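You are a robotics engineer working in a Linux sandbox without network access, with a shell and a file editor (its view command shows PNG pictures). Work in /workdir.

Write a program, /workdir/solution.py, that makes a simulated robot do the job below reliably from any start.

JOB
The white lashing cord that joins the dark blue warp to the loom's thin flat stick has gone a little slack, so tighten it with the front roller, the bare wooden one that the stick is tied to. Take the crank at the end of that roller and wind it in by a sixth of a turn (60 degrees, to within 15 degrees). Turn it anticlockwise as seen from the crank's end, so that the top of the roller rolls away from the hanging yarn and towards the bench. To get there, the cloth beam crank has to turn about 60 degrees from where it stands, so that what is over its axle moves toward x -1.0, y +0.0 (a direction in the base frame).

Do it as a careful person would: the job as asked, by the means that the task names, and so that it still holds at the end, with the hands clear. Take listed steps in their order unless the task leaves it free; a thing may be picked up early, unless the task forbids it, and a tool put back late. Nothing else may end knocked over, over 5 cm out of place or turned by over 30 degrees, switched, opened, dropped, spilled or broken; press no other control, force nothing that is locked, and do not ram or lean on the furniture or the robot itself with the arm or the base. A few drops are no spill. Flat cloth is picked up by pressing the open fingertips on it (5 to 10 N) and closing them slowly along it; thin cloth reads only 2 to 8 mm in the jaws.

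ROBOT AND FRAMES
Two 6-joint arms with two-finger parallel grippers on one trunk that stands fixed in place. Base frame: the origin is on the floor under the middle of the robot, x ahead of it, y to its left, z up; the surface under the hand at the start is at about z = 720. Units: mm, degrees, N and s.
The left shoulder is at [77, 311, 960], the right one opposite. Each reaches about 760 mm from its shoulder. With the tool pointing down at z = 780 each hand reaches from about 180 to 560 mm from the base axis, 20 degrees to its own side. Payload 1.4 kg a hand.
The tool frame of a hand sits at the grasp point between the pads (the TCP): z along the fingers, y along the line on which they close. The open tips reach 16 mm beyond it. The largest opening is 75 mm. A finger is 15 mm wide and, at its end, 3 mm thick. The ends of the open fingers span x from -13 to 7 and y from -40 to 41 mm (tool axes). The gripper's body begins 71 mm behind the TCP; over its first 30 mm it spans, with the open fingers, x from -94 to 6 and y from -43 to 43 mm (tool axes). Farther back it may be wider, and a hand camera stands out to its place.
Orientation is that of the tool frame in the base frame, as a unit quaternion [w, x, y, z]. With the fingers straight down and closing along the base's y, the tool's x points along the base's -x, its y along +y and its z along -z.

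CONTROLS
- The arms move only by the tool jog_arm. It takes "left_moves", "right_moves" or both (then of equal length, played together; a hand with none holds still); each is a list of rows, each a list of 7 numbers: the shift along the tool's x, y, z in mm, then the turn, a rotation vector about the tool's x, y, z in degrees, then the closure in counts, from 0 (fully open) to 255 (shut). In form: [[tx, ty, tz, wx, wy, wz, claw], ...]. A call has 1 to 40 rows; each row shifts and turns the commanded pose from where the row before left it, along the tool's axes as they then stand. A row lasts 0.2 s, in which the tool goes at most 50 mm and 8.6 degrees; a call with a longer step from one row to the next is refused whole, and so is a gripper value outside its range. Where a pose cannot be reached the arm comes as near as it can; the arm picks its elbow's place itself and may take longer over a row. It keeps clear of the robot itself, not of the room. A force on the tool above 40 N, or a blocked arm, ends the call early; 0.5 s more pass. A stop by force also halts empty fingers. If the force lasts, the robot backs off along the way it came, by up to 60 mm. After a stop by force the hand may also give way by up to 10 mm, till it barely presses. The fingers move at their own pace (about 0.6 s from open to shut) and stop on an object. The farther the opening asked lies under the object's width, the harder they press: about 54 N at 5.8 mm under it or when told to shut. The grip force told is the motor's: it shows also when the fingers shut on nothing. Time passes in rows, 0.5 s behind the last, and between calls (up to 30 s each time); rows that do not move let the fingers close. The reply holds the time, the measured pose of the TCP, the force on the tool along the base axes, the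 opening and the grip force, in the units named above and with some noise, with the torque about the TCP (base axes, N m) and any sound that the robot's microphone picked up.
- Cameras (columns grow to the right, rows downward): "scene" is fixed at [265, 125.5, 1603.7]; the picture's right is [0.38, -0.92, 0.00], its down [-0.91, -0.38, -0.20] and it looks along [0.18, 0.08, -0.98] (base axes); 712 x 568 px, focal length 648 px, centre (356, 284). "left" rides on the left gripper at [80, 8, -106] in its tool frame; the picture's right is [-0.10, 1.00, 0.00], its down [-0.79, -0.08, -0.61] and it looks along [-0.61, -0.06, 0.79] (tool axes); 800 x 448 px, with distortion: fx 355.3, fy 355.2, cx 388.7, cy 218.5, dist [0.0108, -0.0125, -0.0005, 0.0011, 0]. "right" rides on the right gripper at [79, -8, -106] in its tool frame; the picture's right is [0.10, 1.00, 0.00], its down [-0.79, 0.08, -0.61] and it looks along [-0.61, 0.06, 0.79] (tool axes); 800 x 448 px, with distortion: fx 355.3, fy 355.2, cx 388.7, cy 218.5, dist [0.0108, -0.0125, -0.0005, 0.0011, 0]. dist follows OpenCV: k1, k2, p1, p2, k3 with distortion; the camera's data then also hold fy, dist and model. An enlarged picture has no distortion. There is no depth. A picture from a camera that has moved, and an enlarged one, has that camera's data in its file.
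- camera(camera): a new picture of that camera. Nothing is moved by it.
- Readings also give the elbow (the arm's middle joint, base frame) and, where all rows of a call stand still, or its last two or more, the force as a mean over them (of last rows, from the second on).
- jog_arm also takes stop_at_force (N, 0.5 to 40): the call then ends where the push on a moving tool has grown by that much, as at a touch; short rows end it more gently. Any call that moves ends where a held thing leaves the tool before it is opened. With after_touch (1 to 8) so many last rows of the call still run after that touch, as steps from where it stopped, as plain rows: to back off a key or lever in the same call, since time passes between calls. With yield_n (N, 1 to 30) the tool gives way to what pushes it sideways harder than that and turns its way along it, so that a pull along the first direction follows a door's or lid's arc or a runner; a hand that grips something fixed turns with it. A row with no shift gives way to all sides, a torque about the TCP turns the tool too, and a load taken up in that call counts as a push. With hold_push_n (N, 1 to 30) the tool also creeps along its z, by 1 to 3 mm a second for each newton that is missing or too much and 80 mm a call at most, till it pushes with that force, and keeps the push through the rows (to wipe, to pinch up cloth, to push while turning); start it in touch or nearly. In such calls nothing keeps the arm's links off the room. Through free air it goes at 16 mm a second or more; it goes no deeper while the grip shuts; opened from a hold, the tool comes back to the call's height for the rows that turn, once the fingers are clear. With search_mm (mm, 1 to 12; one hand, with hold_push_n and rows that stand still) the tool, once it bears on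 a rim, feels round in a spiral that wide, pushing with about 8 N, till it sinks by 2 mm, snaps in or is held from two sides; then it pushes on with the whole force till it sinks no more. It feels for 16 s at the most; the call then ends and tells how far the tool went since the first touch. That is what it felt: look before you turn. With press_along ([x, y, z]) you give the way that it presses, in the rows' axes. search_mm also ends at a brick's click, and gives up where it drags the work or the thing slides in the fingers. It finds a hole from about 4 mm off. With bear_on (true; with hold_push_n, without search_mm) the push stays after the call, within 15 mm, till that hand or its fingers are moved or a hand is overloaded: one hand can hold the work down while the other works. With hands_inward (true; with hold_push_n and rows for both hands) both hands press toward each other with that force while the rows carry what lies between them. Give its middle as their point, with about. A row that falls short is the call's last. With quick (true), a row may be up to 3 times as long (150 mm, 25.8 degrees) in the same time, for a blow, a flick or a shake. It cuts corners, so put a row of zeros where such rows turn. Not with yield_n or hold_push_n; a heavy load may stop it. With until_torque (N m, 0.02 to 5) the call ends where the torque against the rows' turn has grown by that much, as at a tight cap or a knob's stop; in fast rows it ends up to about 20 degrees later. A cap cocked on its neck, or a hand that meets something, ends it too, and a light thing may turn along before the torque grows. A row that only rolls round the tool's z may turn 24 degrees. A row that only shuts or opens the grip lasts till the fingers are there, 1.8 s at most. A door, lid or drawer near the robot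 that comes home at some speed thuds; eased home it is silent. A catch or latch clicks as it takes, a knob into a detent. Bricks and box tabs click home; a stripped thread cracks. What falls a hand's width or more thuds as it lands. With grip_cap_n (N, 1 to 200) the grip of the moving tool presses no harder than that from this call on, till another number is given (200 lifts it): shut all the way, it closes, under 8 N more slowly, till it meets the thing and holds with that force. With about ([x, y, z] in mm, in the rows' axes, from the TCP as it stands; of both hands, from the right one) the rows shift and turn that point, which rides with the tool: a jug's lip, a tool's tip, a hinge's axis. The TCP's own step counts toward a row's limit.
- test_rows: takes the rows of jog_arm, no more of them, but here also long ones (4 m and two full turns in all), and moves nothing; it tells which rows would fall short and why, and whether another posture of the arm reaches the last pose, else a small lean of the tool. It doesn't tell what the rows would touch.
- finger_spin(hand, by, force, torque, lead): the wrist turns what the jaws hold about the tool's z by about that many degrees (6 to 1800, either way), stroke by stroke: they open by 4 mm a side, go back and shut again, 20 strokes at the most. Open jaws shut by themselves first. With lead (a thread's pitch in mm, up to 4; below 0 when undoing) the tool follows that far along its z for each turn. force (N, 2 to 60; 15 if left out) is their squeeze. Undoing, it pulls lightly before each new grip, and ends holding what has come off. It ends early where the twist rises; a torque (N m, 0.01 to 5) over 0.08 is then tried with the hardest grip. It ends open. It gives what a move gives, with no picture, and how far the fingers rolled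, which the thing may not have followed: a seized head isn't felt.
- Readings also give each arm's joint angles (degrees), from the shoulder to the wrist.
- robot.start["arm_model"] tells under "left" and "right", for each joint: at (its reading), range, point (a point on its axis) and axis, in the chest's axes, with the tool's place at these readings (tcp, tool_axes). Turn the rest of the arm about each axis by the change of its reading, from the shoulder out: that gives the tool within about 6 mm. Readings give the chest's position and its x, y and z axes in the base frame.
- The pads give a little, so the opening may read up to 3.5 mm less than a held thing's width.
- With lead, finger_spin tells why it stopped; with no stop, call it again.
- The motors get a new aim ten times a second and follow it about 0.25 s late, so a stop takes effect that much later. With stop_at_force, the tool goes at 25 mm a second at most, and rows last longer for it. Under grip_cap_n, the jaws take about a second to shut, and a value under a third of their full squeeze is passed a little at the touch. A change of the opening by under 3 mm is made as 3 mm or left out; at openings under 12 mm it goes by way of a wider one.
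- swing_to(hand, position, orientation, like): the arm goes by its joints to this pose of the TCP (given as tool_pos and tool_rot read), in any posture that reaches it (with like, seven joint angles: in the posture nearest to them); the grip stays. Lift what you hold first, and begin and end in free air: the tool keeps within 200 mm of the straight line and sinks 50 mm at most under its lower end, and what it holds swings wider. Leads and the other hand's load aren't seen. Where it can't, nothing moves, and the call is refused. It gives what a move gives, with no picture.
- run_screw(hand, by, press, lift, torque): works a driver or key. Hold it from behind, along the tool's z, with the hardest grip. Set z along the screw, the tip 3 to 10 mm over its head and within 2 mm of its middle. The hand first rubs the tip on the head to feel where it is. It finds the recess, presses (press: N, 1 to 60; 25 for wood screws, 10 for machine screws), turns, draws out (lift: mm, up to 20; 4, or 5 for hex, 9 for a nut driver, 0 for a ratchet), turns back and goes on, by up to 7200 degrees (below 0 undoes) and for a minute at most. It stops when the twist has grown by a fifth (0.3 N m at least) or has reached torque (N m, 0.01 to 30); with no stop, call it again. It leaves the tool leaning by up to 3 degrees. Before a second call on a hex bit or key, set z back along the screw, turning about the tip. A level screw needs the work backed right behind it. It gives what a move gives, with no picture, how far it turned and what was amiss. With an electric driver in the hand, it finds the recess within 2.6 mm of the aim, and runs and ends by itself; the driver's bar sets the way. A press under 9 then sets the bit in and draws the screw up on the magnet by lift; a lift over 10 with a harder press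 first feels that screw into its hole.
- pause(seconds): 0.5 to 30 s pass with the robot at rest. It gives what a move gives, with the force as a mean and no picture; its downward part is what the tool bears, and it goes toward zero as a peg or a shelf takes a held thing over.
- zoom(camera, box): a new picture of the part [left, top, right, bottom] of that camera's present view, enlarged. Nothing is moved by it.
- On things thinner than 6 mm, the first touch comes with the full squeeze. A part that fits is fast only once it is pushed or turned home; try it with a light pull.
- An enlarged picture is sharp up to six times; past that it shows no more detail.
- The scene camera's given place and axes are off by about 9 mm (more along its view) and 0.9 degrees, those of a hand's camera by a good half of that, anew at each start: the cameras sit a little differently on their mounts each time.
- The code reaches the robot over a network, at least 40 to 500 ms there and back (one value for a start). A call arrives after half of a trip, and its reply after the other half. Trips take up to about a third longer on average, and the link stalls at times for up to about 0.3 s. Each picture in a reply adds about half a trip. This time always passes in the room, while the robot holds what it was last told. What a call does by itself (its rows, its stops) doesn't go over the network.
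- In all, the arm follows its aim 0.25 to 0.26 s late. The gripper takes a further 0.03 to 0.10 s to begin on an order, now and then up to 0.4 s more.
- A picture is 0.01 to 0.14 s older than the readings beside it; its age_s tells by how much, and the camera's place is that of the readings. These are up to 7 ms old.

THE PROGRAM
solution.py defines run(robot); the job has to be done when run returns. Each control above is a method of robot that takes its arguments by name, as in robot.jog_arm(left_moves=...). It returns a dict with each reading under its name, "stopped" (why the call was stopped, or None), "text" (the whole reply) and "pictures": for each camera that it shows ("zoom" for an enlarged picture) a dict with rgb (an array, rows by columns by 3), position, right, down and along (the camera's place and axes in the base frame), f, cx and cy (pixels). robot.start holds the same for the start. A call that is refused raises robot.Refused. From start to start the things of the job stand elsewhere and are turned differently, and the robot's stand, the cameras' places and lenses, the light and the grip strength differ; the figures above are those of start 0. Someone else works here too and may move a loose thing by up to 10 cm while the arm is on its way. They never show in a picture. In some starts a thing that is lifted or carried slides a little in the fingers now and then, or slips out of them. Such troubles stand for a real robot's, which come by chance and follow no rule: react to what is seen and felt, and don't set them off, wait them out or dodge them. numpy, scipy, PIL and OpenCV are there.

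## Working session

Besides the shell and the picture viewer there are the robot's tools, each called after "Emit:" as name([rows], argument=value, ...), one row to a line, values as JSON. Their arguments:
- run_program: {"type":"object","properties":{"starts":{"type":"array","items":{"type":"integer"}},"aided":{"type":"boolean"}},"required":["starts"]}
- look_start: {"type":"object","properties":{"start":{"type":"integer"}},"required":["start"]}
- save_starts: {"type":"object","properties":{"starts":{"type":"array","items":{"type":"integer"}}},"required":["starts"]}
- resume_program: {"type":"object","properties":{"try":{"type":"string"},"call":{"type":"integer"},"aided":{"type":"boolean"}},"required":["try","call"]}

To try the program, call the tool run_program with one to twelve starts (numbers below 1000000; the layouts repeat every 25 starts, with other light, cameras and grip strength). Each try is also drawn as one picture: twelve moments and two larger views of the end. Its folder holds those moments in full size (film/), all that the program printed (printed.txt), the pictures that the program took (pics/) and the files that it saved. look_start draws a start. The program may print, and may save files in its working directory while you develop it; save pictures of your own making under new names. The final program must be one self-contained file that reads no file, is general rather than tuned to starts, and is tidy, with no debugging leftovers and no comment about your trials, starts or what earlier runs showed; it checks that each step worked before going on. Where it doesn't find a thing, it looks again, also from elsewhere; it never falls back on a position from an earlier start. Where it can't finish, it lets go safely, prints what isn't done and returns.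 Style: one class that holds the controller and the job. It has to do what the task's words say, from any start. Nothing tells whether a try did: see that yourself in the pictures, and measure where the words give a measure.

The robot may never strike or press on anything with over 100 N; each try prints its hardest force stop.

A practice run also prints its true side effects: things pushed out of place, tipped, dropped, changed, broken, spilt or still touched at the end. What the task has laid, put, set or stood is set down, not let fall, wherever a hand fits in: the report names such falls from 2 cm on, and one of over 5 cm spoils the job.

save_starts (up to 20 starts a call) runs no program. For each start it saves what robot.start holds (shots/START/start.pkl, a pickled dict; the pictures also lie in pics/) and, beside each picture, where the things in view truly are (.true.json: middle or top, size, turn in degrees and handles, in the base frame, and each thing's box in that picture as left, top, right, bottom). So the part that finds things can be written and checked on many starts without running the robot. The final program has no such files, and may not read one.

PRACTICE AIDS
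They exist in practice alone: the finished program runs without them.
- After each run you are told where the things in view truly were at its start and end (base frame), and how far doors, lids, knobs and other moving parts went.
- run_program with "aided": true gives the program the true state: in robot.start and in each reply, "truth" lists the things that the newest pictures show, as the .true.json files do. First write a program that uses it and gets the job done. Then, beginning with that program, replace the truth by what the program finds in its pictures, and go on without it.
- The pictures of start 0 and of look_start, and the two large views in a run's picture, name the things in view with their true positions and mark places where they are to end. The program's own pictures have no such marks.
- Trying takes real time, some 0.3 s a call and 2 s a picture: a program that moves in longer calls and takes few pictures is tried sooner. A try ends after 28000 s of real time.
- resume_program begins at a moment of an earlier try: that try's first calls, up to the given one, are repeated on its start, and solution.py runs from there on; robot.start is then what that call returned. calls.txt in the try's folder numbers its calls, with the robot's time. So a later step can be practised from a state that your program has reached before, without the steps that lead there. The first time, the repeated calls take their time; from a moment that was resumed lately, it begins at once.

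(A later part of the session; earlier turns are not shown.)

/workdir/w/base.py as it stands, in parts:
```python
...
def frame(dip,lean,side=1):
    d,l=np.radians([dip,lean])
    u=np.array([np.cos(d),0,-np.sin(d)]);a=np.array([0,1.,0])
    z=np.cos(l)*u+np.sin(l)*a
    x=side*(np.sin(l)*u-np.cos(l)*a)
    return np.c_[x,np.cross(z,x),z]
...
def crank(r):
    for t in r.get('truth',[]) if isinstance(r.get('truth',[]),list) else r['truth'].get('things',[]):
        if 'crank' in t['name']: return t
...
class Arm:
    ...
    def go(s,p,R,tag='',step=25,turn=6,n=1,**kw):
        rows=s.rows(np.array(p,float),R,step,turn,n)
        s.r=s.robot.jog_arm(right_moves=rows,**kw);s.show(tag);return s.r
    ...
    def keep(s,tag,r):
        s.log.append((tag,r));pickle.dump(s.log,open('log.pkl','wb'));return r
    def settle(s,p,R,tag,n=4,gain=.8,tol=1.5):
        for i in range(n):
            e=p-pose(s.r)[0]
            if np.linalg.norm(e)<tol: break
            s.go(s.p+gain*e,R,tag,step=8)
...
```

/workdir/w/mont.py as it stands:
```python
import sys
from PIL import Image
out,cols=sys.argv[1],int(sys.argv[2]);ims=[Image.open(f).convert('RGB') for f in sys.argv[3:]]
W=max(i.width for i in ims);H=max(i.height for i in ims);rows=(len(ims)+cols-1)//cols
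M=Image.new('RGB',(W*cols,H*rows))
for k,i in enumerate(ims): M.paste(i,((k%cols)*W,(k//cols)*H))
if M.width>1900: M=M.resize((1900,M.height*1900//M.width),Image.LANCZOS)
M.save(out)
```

View /workdir/w/a.png

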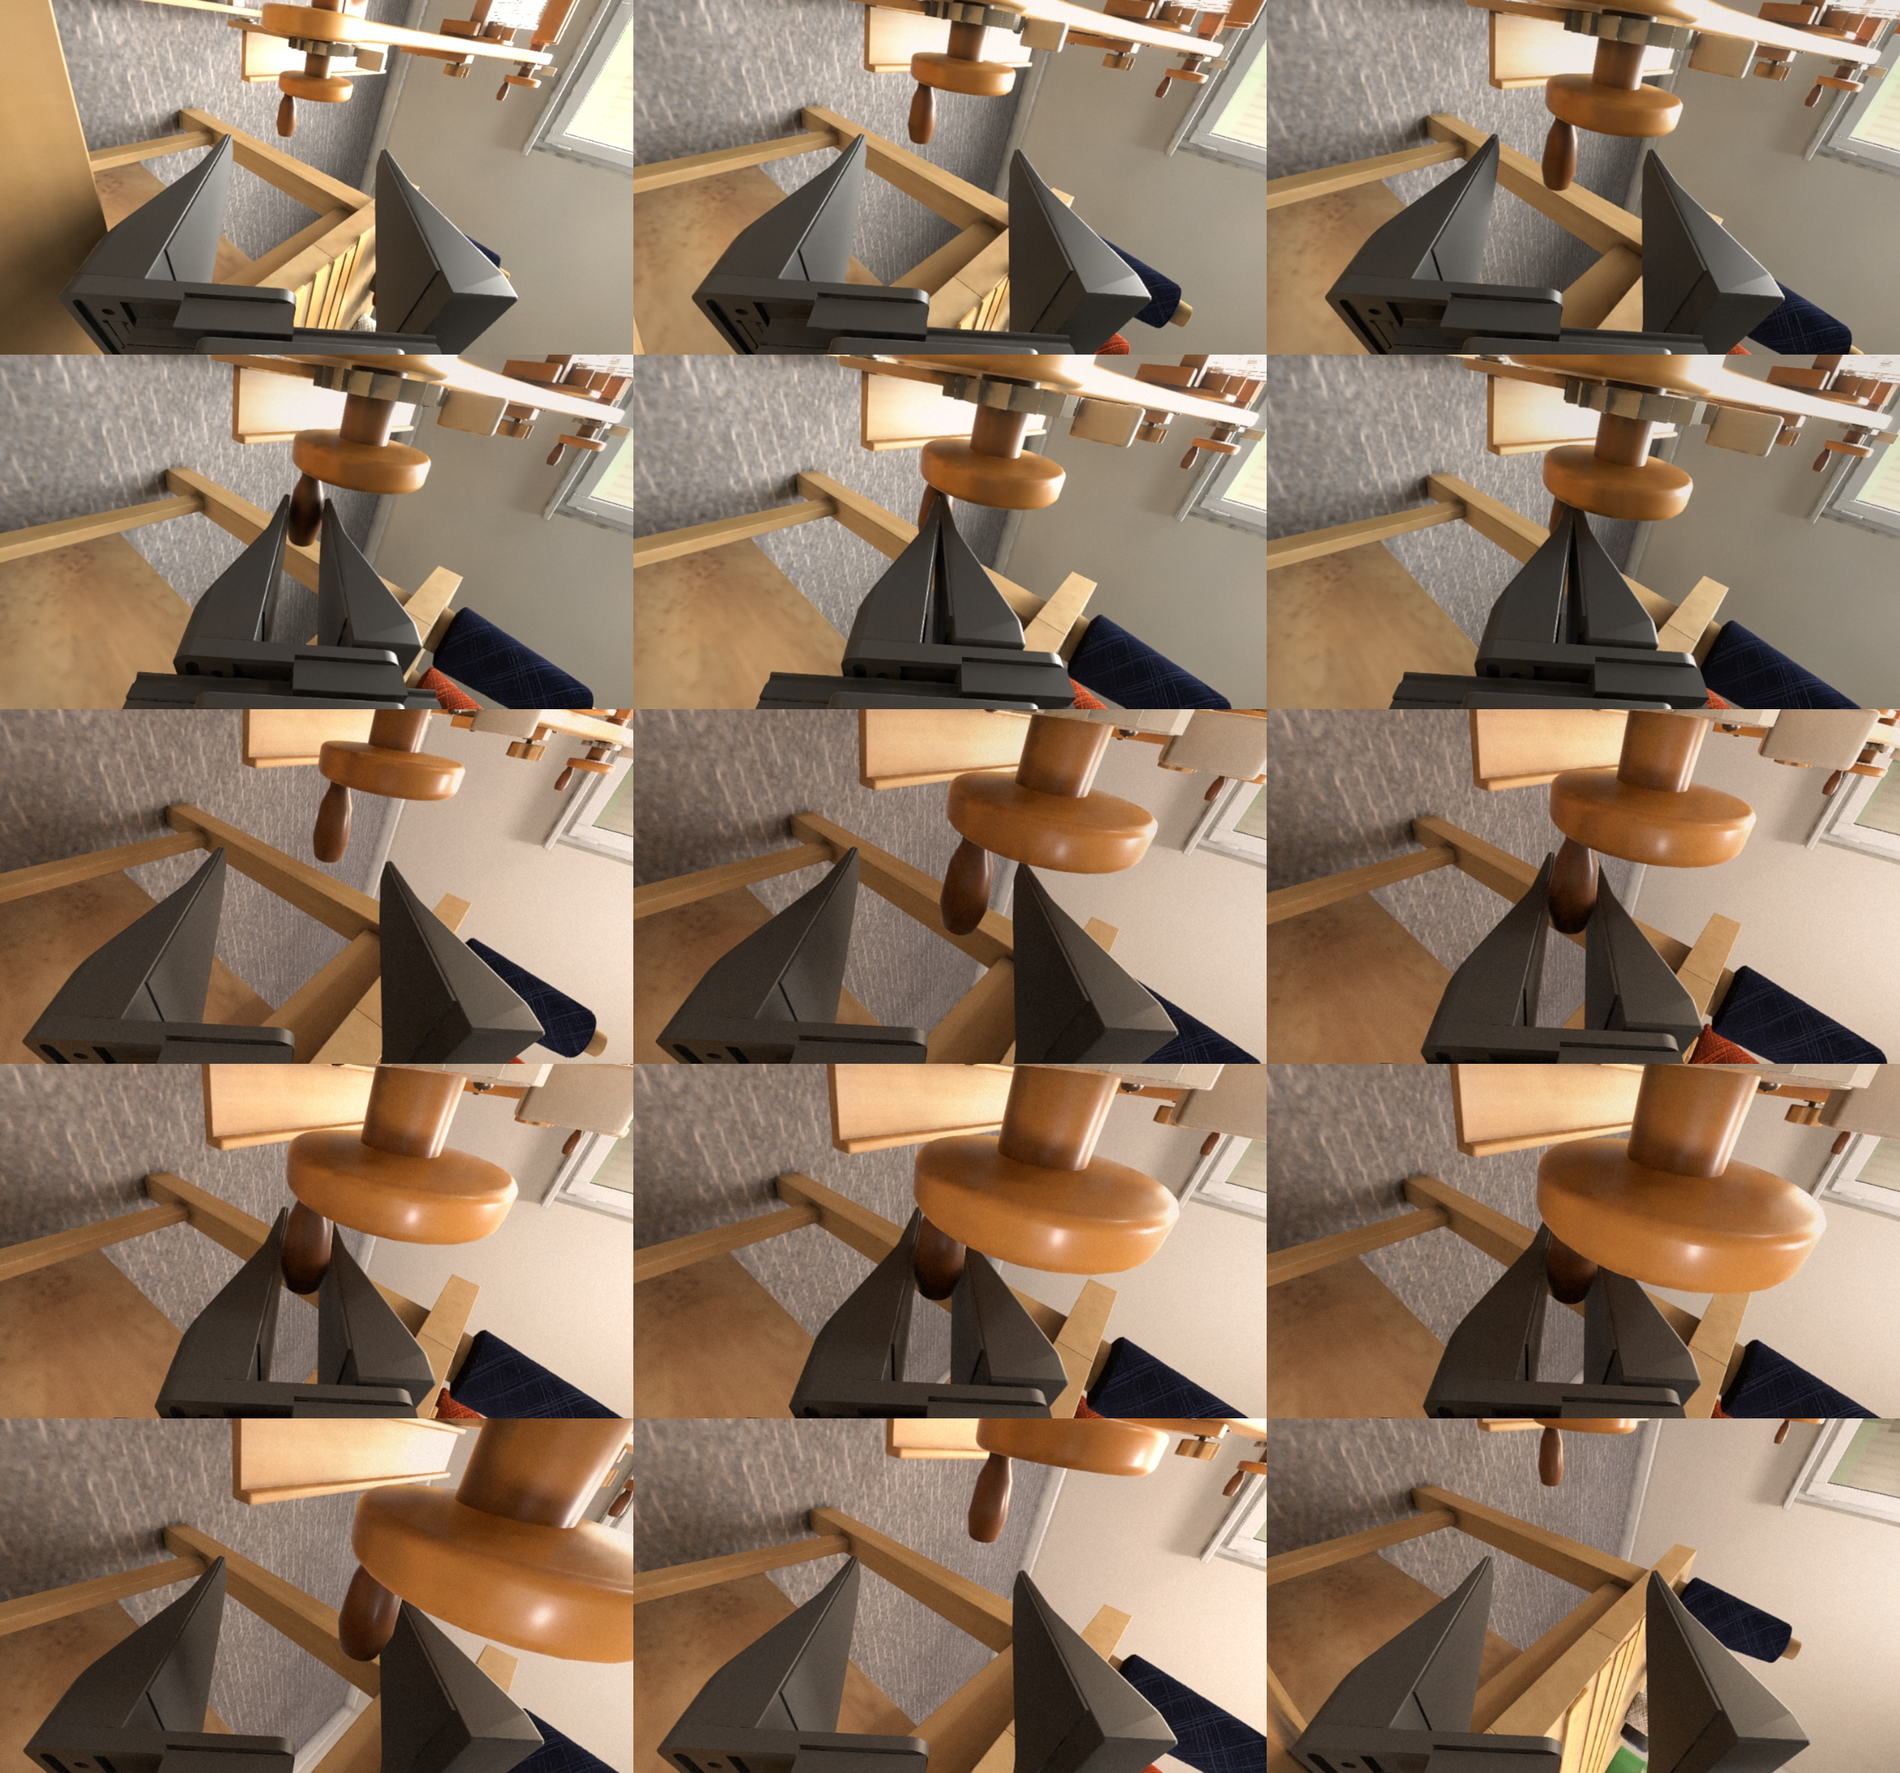

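View /workdir/runs/006_start6/film.png

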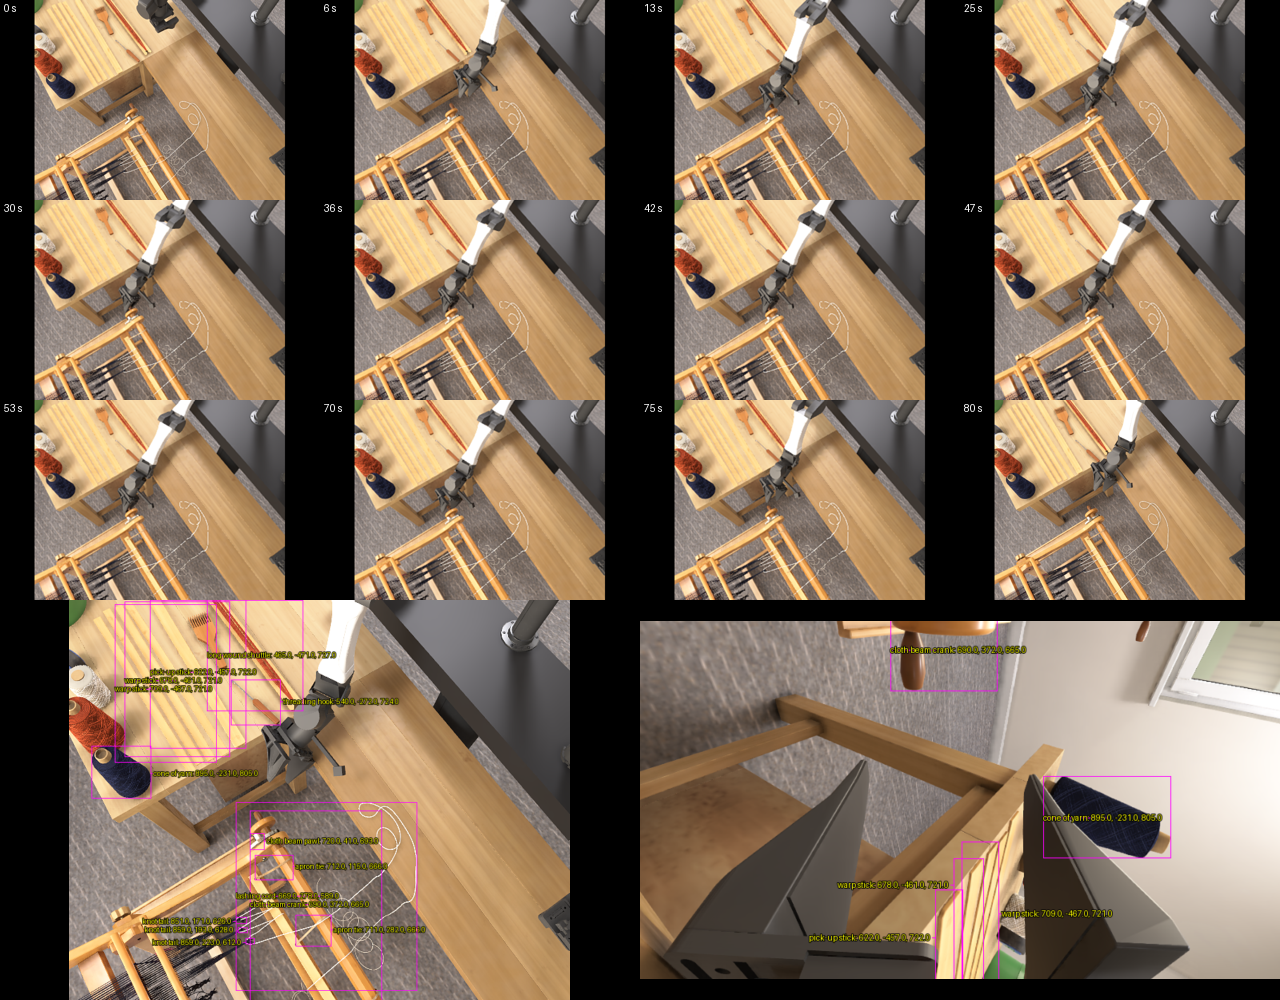

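```bash
cd /workdir; cat > w/t2.py <<'EOF'
import json,numpy as np,cv2
M=[]
for i in range(25):
    c=json.load(open(f'shots/{i}/pics/000_scene.json'));d=json.load(open(f'shots/{i}/pics/000_scene.true.json'))
    t={t['name']:t for t in d['things']};h=t['cloth beam crank']['handles'][0]
    cr=json.load(open(f'shots/{i}/pics/000_right.json'))
    print(i,h,'hook rel',t['threading hook']['centre'][1]-h[1] if 'threading hook' in t else None,cr['f'],cr['cx'],cr['cy'],cr['dist'])
    im=cv2.imread(f'shots/{i}/pics/000_scene.png')
    X,Y=np.meshgrid(h[0]+150-np.arange(380),h[1]+80-np.arange(380),indexing='ij')
    P=np.stack([X,Y,0*X+720],-1)-c['position'];z=P@c['along']
    o=cv2.remap(im,(c['cx']+c['f']*(P@c['right'])/z).astype('f4'),(c['cy']+c['f']*(P@c['down'])/z).astype('f4'),1)
    for k in (100,150): cv2.line(o,(80+k,0),(80+k,380),(255,0,0),1)
    cv2.putText(o,str(i),(5,25),0,.9,(0,0,255),2);M.append(o)
cv2.imwrite('w/a.png',np.vstack([np.hstack(M[k*5:k*5+5]) for k in range(5)]))
EOF
python3 w/t2.py
```

```text
0 [619.0, -20.0, 653.0] hook rel -319.0 355.3 388.7 218.5 [0.0108, -0.0125, -0.0005, 0.0011, 0]
1 [619.0, -20.0, 653.0] hook rel -333.0 355.3 388.7 218.5 [0.0108, -0.0125, -0.0005, 0.0011, 0]
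2 [619.0, -20.0, 653.0] hook rel -265.0 355.3 388.7 218.5 [0.0108, -0.0125, -0.0005, 0.0011, 0]
3 [619.0, -20.0, 653.0] hook rel -258.0 355.3 388.7 218.5 [0.0108, -0.0125, -0.0005, 0.0011, 0]
4 [619.0, -70.0, 653.0] hook rel -263.0 355.3 388.7 218.5 [0.0108, -0.0125, -0.0005, 0.0011, 0]
5 [619.0, -70.0, 653.0] hook rel -341.0 355.3 388.7 218.5 [0.0108, -0.0125, -0.0005, 0.0011, 0]
6 [669.0, -20.0, 653.0] hook rel -252.0 355.3 388.7 218.5 [0.0108, -0.0125, -0.0005, 0.0011, 0]
7 [619.0, -20.0, 653.0] hook rel -336.0 355.3 388.7 218.5 [0.0108, -0.0125, -0.0005, 0.0011, 0]
8 [619.0, -20.0, 653.0] hook rel -337.0 355.3 388.7 218.5 [0.0108, -0.0125, -0.0005, 0.0011, 0]
9 [619.0, -20.0, 653.0] hook rel -301.0 355.3 388.7 218.5 [0.0108, -0.0125, -0.0005, 0.0011, 0]
10 [619.0, -70.0, 653.0] hook rel -271.0 355.3 388.7 218.5 [0.0108, -0.0125, -0.0005, 0.0011, 0]
11 [669.0, -70.0, 653.0] hook rel -253.0 355.3 388.7 218.5 [0.0108, -0.0125, -0.0005, 0.0011, 0]
12 [619.0, -70.0, 653.0] hook rel -249.0 355.3 388.7 218.5 [0.0108, -0.0125, -0.0005, 0.0011, 0]
13 [619.0, -20.0, 653.0] hook rel -244.0 355.3 388.7 218.5 [0.0108, -0.0125, -0.0005, 0.0011, 0]
14 [669.0, -20.0, 653.0] hook rel -248.0 355.3 388.7 218.5 [0.0108, -0.0125, -0.0005, 0.0011, 0]
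15 [619.0, -20.0, 653.0] hook rel -253.0 355.3 388.7 218.5 [0.0108, -0.0125, -0.0005, 0.0011, 0]
16 [669.0, -20.0, 653.0] hook rel -276.0 355.3 388.7 218.5 [0.0108, -0.0125, -0.0005, 0.0011, 0]
17 [619.0, -20.0, 653.0] hook rel -250.0 355.3 388.7 218.5 [0.0108, -0.0125, -0.0005, 0.0011, 0]
18 [619.0, -70.0, 653.0] hook rel -261.0 355.3 388.7 218.5 [0.0108, -0.0125, -0.0005, 0.0011, 0]
19 [619.0, -20.0, 653.0] hook rel -241.0 355.3 388.7 218.5 [0.0108, -0.0125, -0.0005, 0.0011, 0]
20 [619.0, -70.0, 653.0] hook rel -336.0 355.3 388.7 218.5 [0.0108, -0.0125, -0.0005, 0.0011, 0]
21 [619.0, -20.0, 653.0] hook rel -246.0 355.3 388.7 218.5 [0.0108, -0.0125, -0.0005, 0.0011, 0]
22 [619.0, -20.0, 653.0] hook rel -241.0 355.3 388.7 218.5 [0.0108, -0.0125, -0.0005, 0.0011, 0]
23 [619.0, -70.0, 653.0] hook rel -336.0 355.3 388.7 218.5 [0.0108, -0.0125, -0.0005, 0.0011, 0]
24 [619.0, -20.0, 653.0] hook rel -246.0 355.3 388.7 218.5 [0.0108, -0.0125, -0.0005, 0.0011, 0]
```

View /workdir/w/a.png

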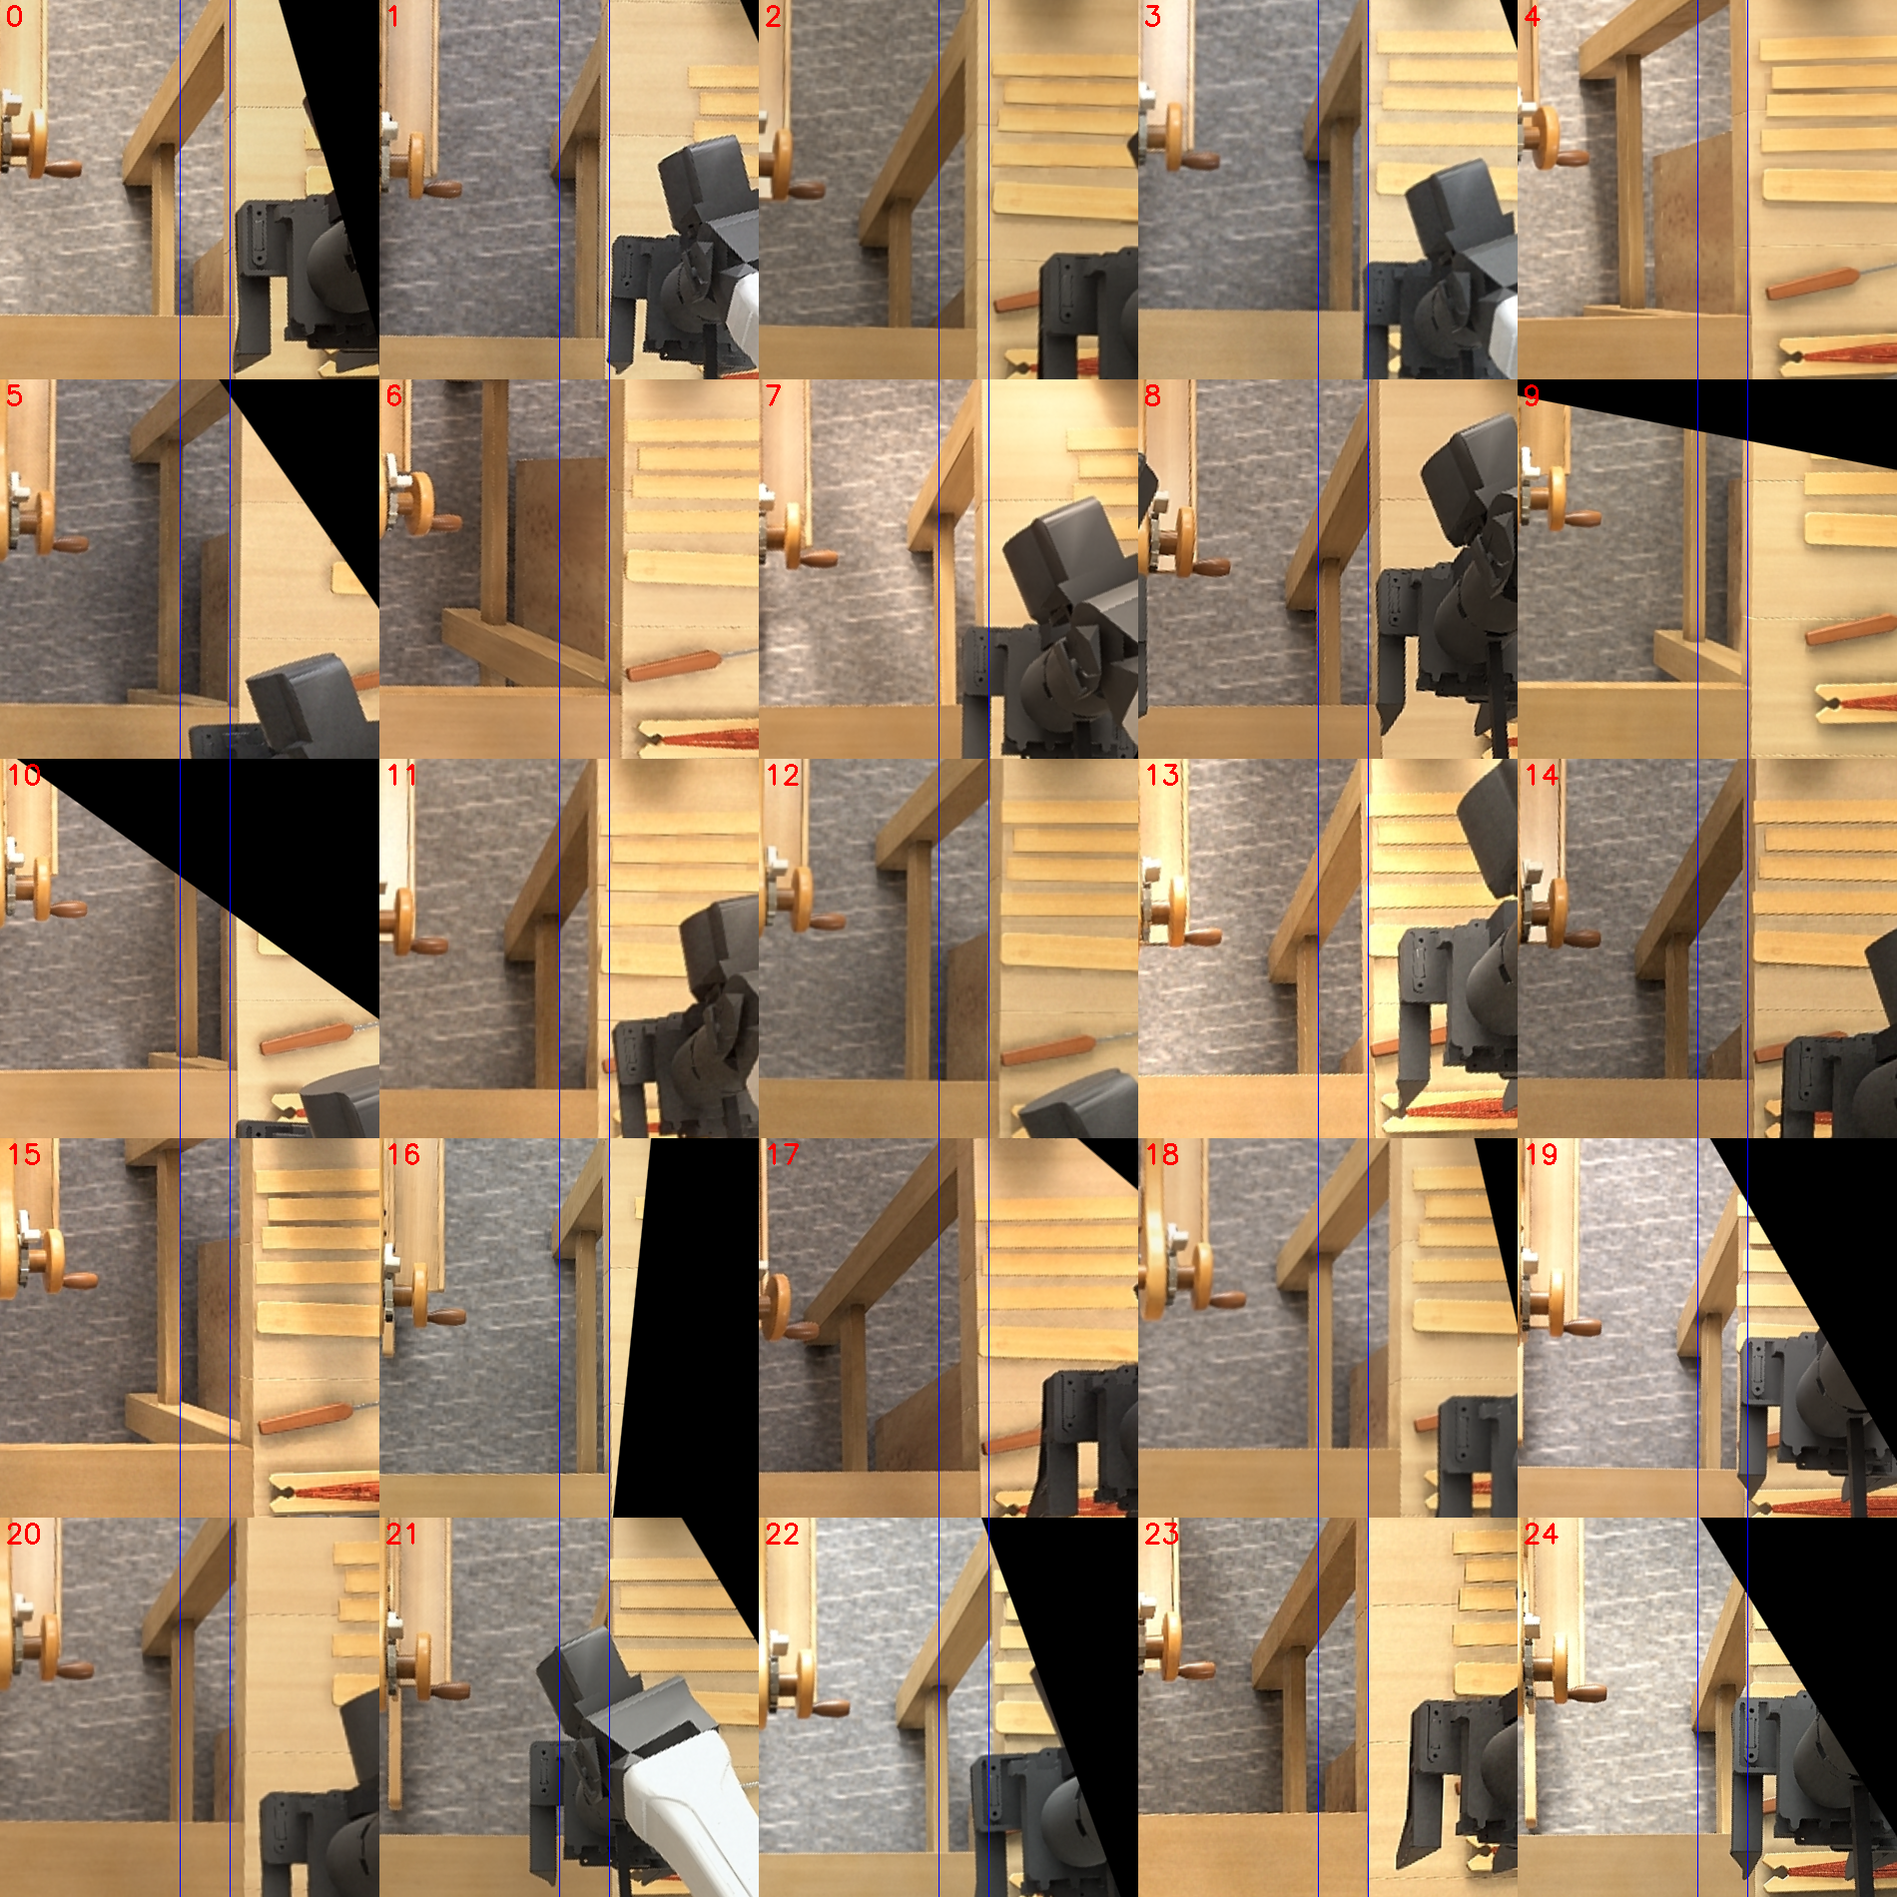

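```bash
cd /workdir; cat w/base.py > solution.py; cat >> solution.py <<'EOF'
def run(robot):
    a=Arm(robot)
    t=crank(robot.start);h=np.array(t['handles'][0])+[0,-4,0]
    a.keep('tips',robot.zoom(camera='right',box=[230,130,560,315]))
    # left camera looks along -y, a little downward
    d=np.radians(45)
    z=np.array([0,-np.cos(d),-np.sin(d)]);x=np.array([0,np.sin(d),-np.cos(d)])
    R=np.c_[x,np.cross(z,x),z]
    q=Rot.from_matrix(R).as_quat()
    try: r=robot.swing_to(hand='left',position=[h[0]-175,170,770],orientation=[q[3],q[0],q[1],q[2]]);print(r['left_tool_pos'])
    except robot.Refused as e: print(e)
    R=frame(46,8,-1)
    a.go(h-R[:,2]*160+[0,0,50],R,'over')
    a.go(h-R[:,2]*70,R,'near')
    for dip in (46,40,36):
        R=frame(dip,8,-1)
        a.go(h-R[:,2]*0+[0,-0,0],R,'in',step=8);a.settle(h,R,'set',tol=2.5)
        a.keep('left',robot.camera(camera='left'))
        a.keep('leftz',robot.zoom(camera='left',box=[240,130,560,310]))
    a.keep('tips',robot.zoom(camera='right',box=[230,30,560,215]))
    a.go(h-R[:,2]*50,R,'near',step=8)
    a.go(a.p+[0,0,100],R,'up')
EOF
```

```text
(no output)
```

Emit:
run_program(starts=[0], aided=true)

```text
start 0: the program ran to its end; ended at 23 s after 20 calls; force stops 0; side effects: none; picture: runs/007_start0/film.png
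truly, at the start (base frame, mm): cloth beam crank middle [640.0, 372.0, 665.0], turned to -60.0 degrees (shut 0.0, open 360.0); threading hook middle [490.0, -339.0, 724.0], turned -78.0 degrees; apron tie middle [660.0, 477.0, 669.0]; apron tie middle [659.0, 640.0, 669.0]; cloth beam pawl middle [669.0, 41.0, 692.0], turned to 1.7 degrees (shut 0.0, open 100.0); long wound shuttle middle [415.0, -538.0, 727.0], turned -89.0 degrees
truly, at the end (base frame, mm): cloth beam crank middle [640.0, 372.0, 665.0], turned to -60.0 degrees (shut 0.0, open 360.0); cloth beam pawl middle [669.0, 41.0, 692.0], turned to 1.7 degrees (shut 0.0, open 100.0); apron tie middle [663.0, 122.0, 668.0]; apron tie middle [661.0, 276.0, 668.0]; lashing cord middle [619.0, 278.0, 589.0]; threading hook middle [490.0, -339.0, 724.0], turned -78.0 degrees; knot tail middle [801.0, 171.0, 626.0]; knot tail middle [809.0, 192.0, 628.0]; cone of yarn middle [845.0, -298.0, 805.0], turned 70.0 degrees; apron stick middle [719.0, 400.0, 642.0], turned -89.0 degrees; knot tail middle [809.0, 225.0, 611.0]; apron tie middle [660.0, 477.0, 669.0]
truly, parts that move: cloth beam crank turns from 0 (shut) to 360 (open) degrees: -60 at the start, -60 to -60 on the way, -60 at the end; cloth beam pawl turns from 0 (shut) to 100 (open) degrees: 1.7 at the start, 1.7 to 1.7 on the way, 1.7 at the end
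[449.2, 168.7, 776.1]
over t 5.7 cmd [508.9 -46.3 817. ] err [ 0.3 -0.8  3.7] rot [0.2 0.  0.2] F [-2.7, -2.3, 3.1] gap 75.0 0.0 stop None now -60.0 1.7 pics [] {}
near t 7.7 cmd [570.8 -33.7 702.9] err [-0.7  0.   4. ] rot [ 0.1  0.1 -0.2] F [-5.4, -1.6, 3.4] gap 75.0 0.0 stop None now -60.0 1.7 pics [] {}
in t 10.3 cmd [619. -24. 653.] err [4.  1.6 6.3] rot [ 0.4 -0.7 -0.2] F [-5.4, -3.1, 3.7] gap 75.0 0.0 stop None now -60.0 1.7 pics [] {}
set t 11.3 cmd [615.8 -25.3 648. ] err [5.8 2.2 7.7] rot [ 0.3 -0.5 -0.4] F [1.3, 1.4, 1.8] gap 75.0 0.0 stop None now -60.0 1.7 pics [] {}
set t 12.3 cmd [613.7 -26.  645.8] err [5.1 1.4 6.7] rot [ 0.2 -0.4 -0.4] F [1.0, 0.7, 1.9] gap 75.0 0.0 stop None now -60.0 1.7 pics [] {}
in t 14.3 cmd [619. -24. 653.] err [4.  0.3 7.2] rot [ 0.9 -0.1 -0.3] F [0.0, -0.4, 3.5] gap 75.0 0.0 stop None now -60.0 1.7 pics [] {}
set t 15.4 cmd [615.8 -24.2 647.2] err [4.2 0.9 7.5] rot [ 0.4 -0.2 -0.2] F [2.4, 0.5, -0.2] gap 75.0 0.1 stop None now -60.0 1.7 pics [] {}
in t 17.1 cmd [619. -24. 653.] err [4.3 1.2 7.4] rot [ 0.6 -0.4  0. ] F [0.7, -0.8, 3.0] gap 75.0 0.0 stop None now -60.0 1.7 pics [] {}
set t 18.1 cmd [615.6 -25.  647.1] err [4.3 0.6 8. ] rot [ 0.6 -0.5  0. ] F [-2.8, -2.3, 5.7] gap 75.0 0.0 stop None now -60.0 1.7 pics [] {}
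near t 21.6 cmd [578.9 -31.  682.1] err [ -3.1  -2.7 -10.7] rot [-0.5  1.3  0.1] F [4.8, 1.7, -5.5] gap 75.0 0.1 stop None now -60.0 1.7 pics [] {}
up t 23.2 cmd [578.9 -31.  782.1] err [-0.2 -0.3 -5.3] rot [0.  0.1 0.1] F [3.3, 0.9, -3.0] gap 75.0 0.0 stop None now -60.0 1.7 pics [] {}
```

```bash
cd /workdir; P=runs/007_start0/pics; ls $P/*.png | tr '\n' ' '; python3 w/mont.py w/a.png 2 $(ls $P/*_left.png | tail -n 3 | sed -n '1p;3p') $(ls $P/*_zoom.png | sed -n '2p;4p;1p;5p')
```

```text
runs/007_start0/pics/000_left.png runs/007_start0/pics/000_right.png runs/007_start0/pics/000_scene.png runs/007_start0/pics/001_zoom.png runs/007_start0/pics/010_left.png runs/007_start0/pics/011_zoom.png runs/007_start0/pics/014_left.png runs/007_start0/pics/015_zoom.png runs/007_start0/pics/019_left.png runs/007_start0/pics/020_zoom.png runs/007_start0/pics/021_zoom.png 
```

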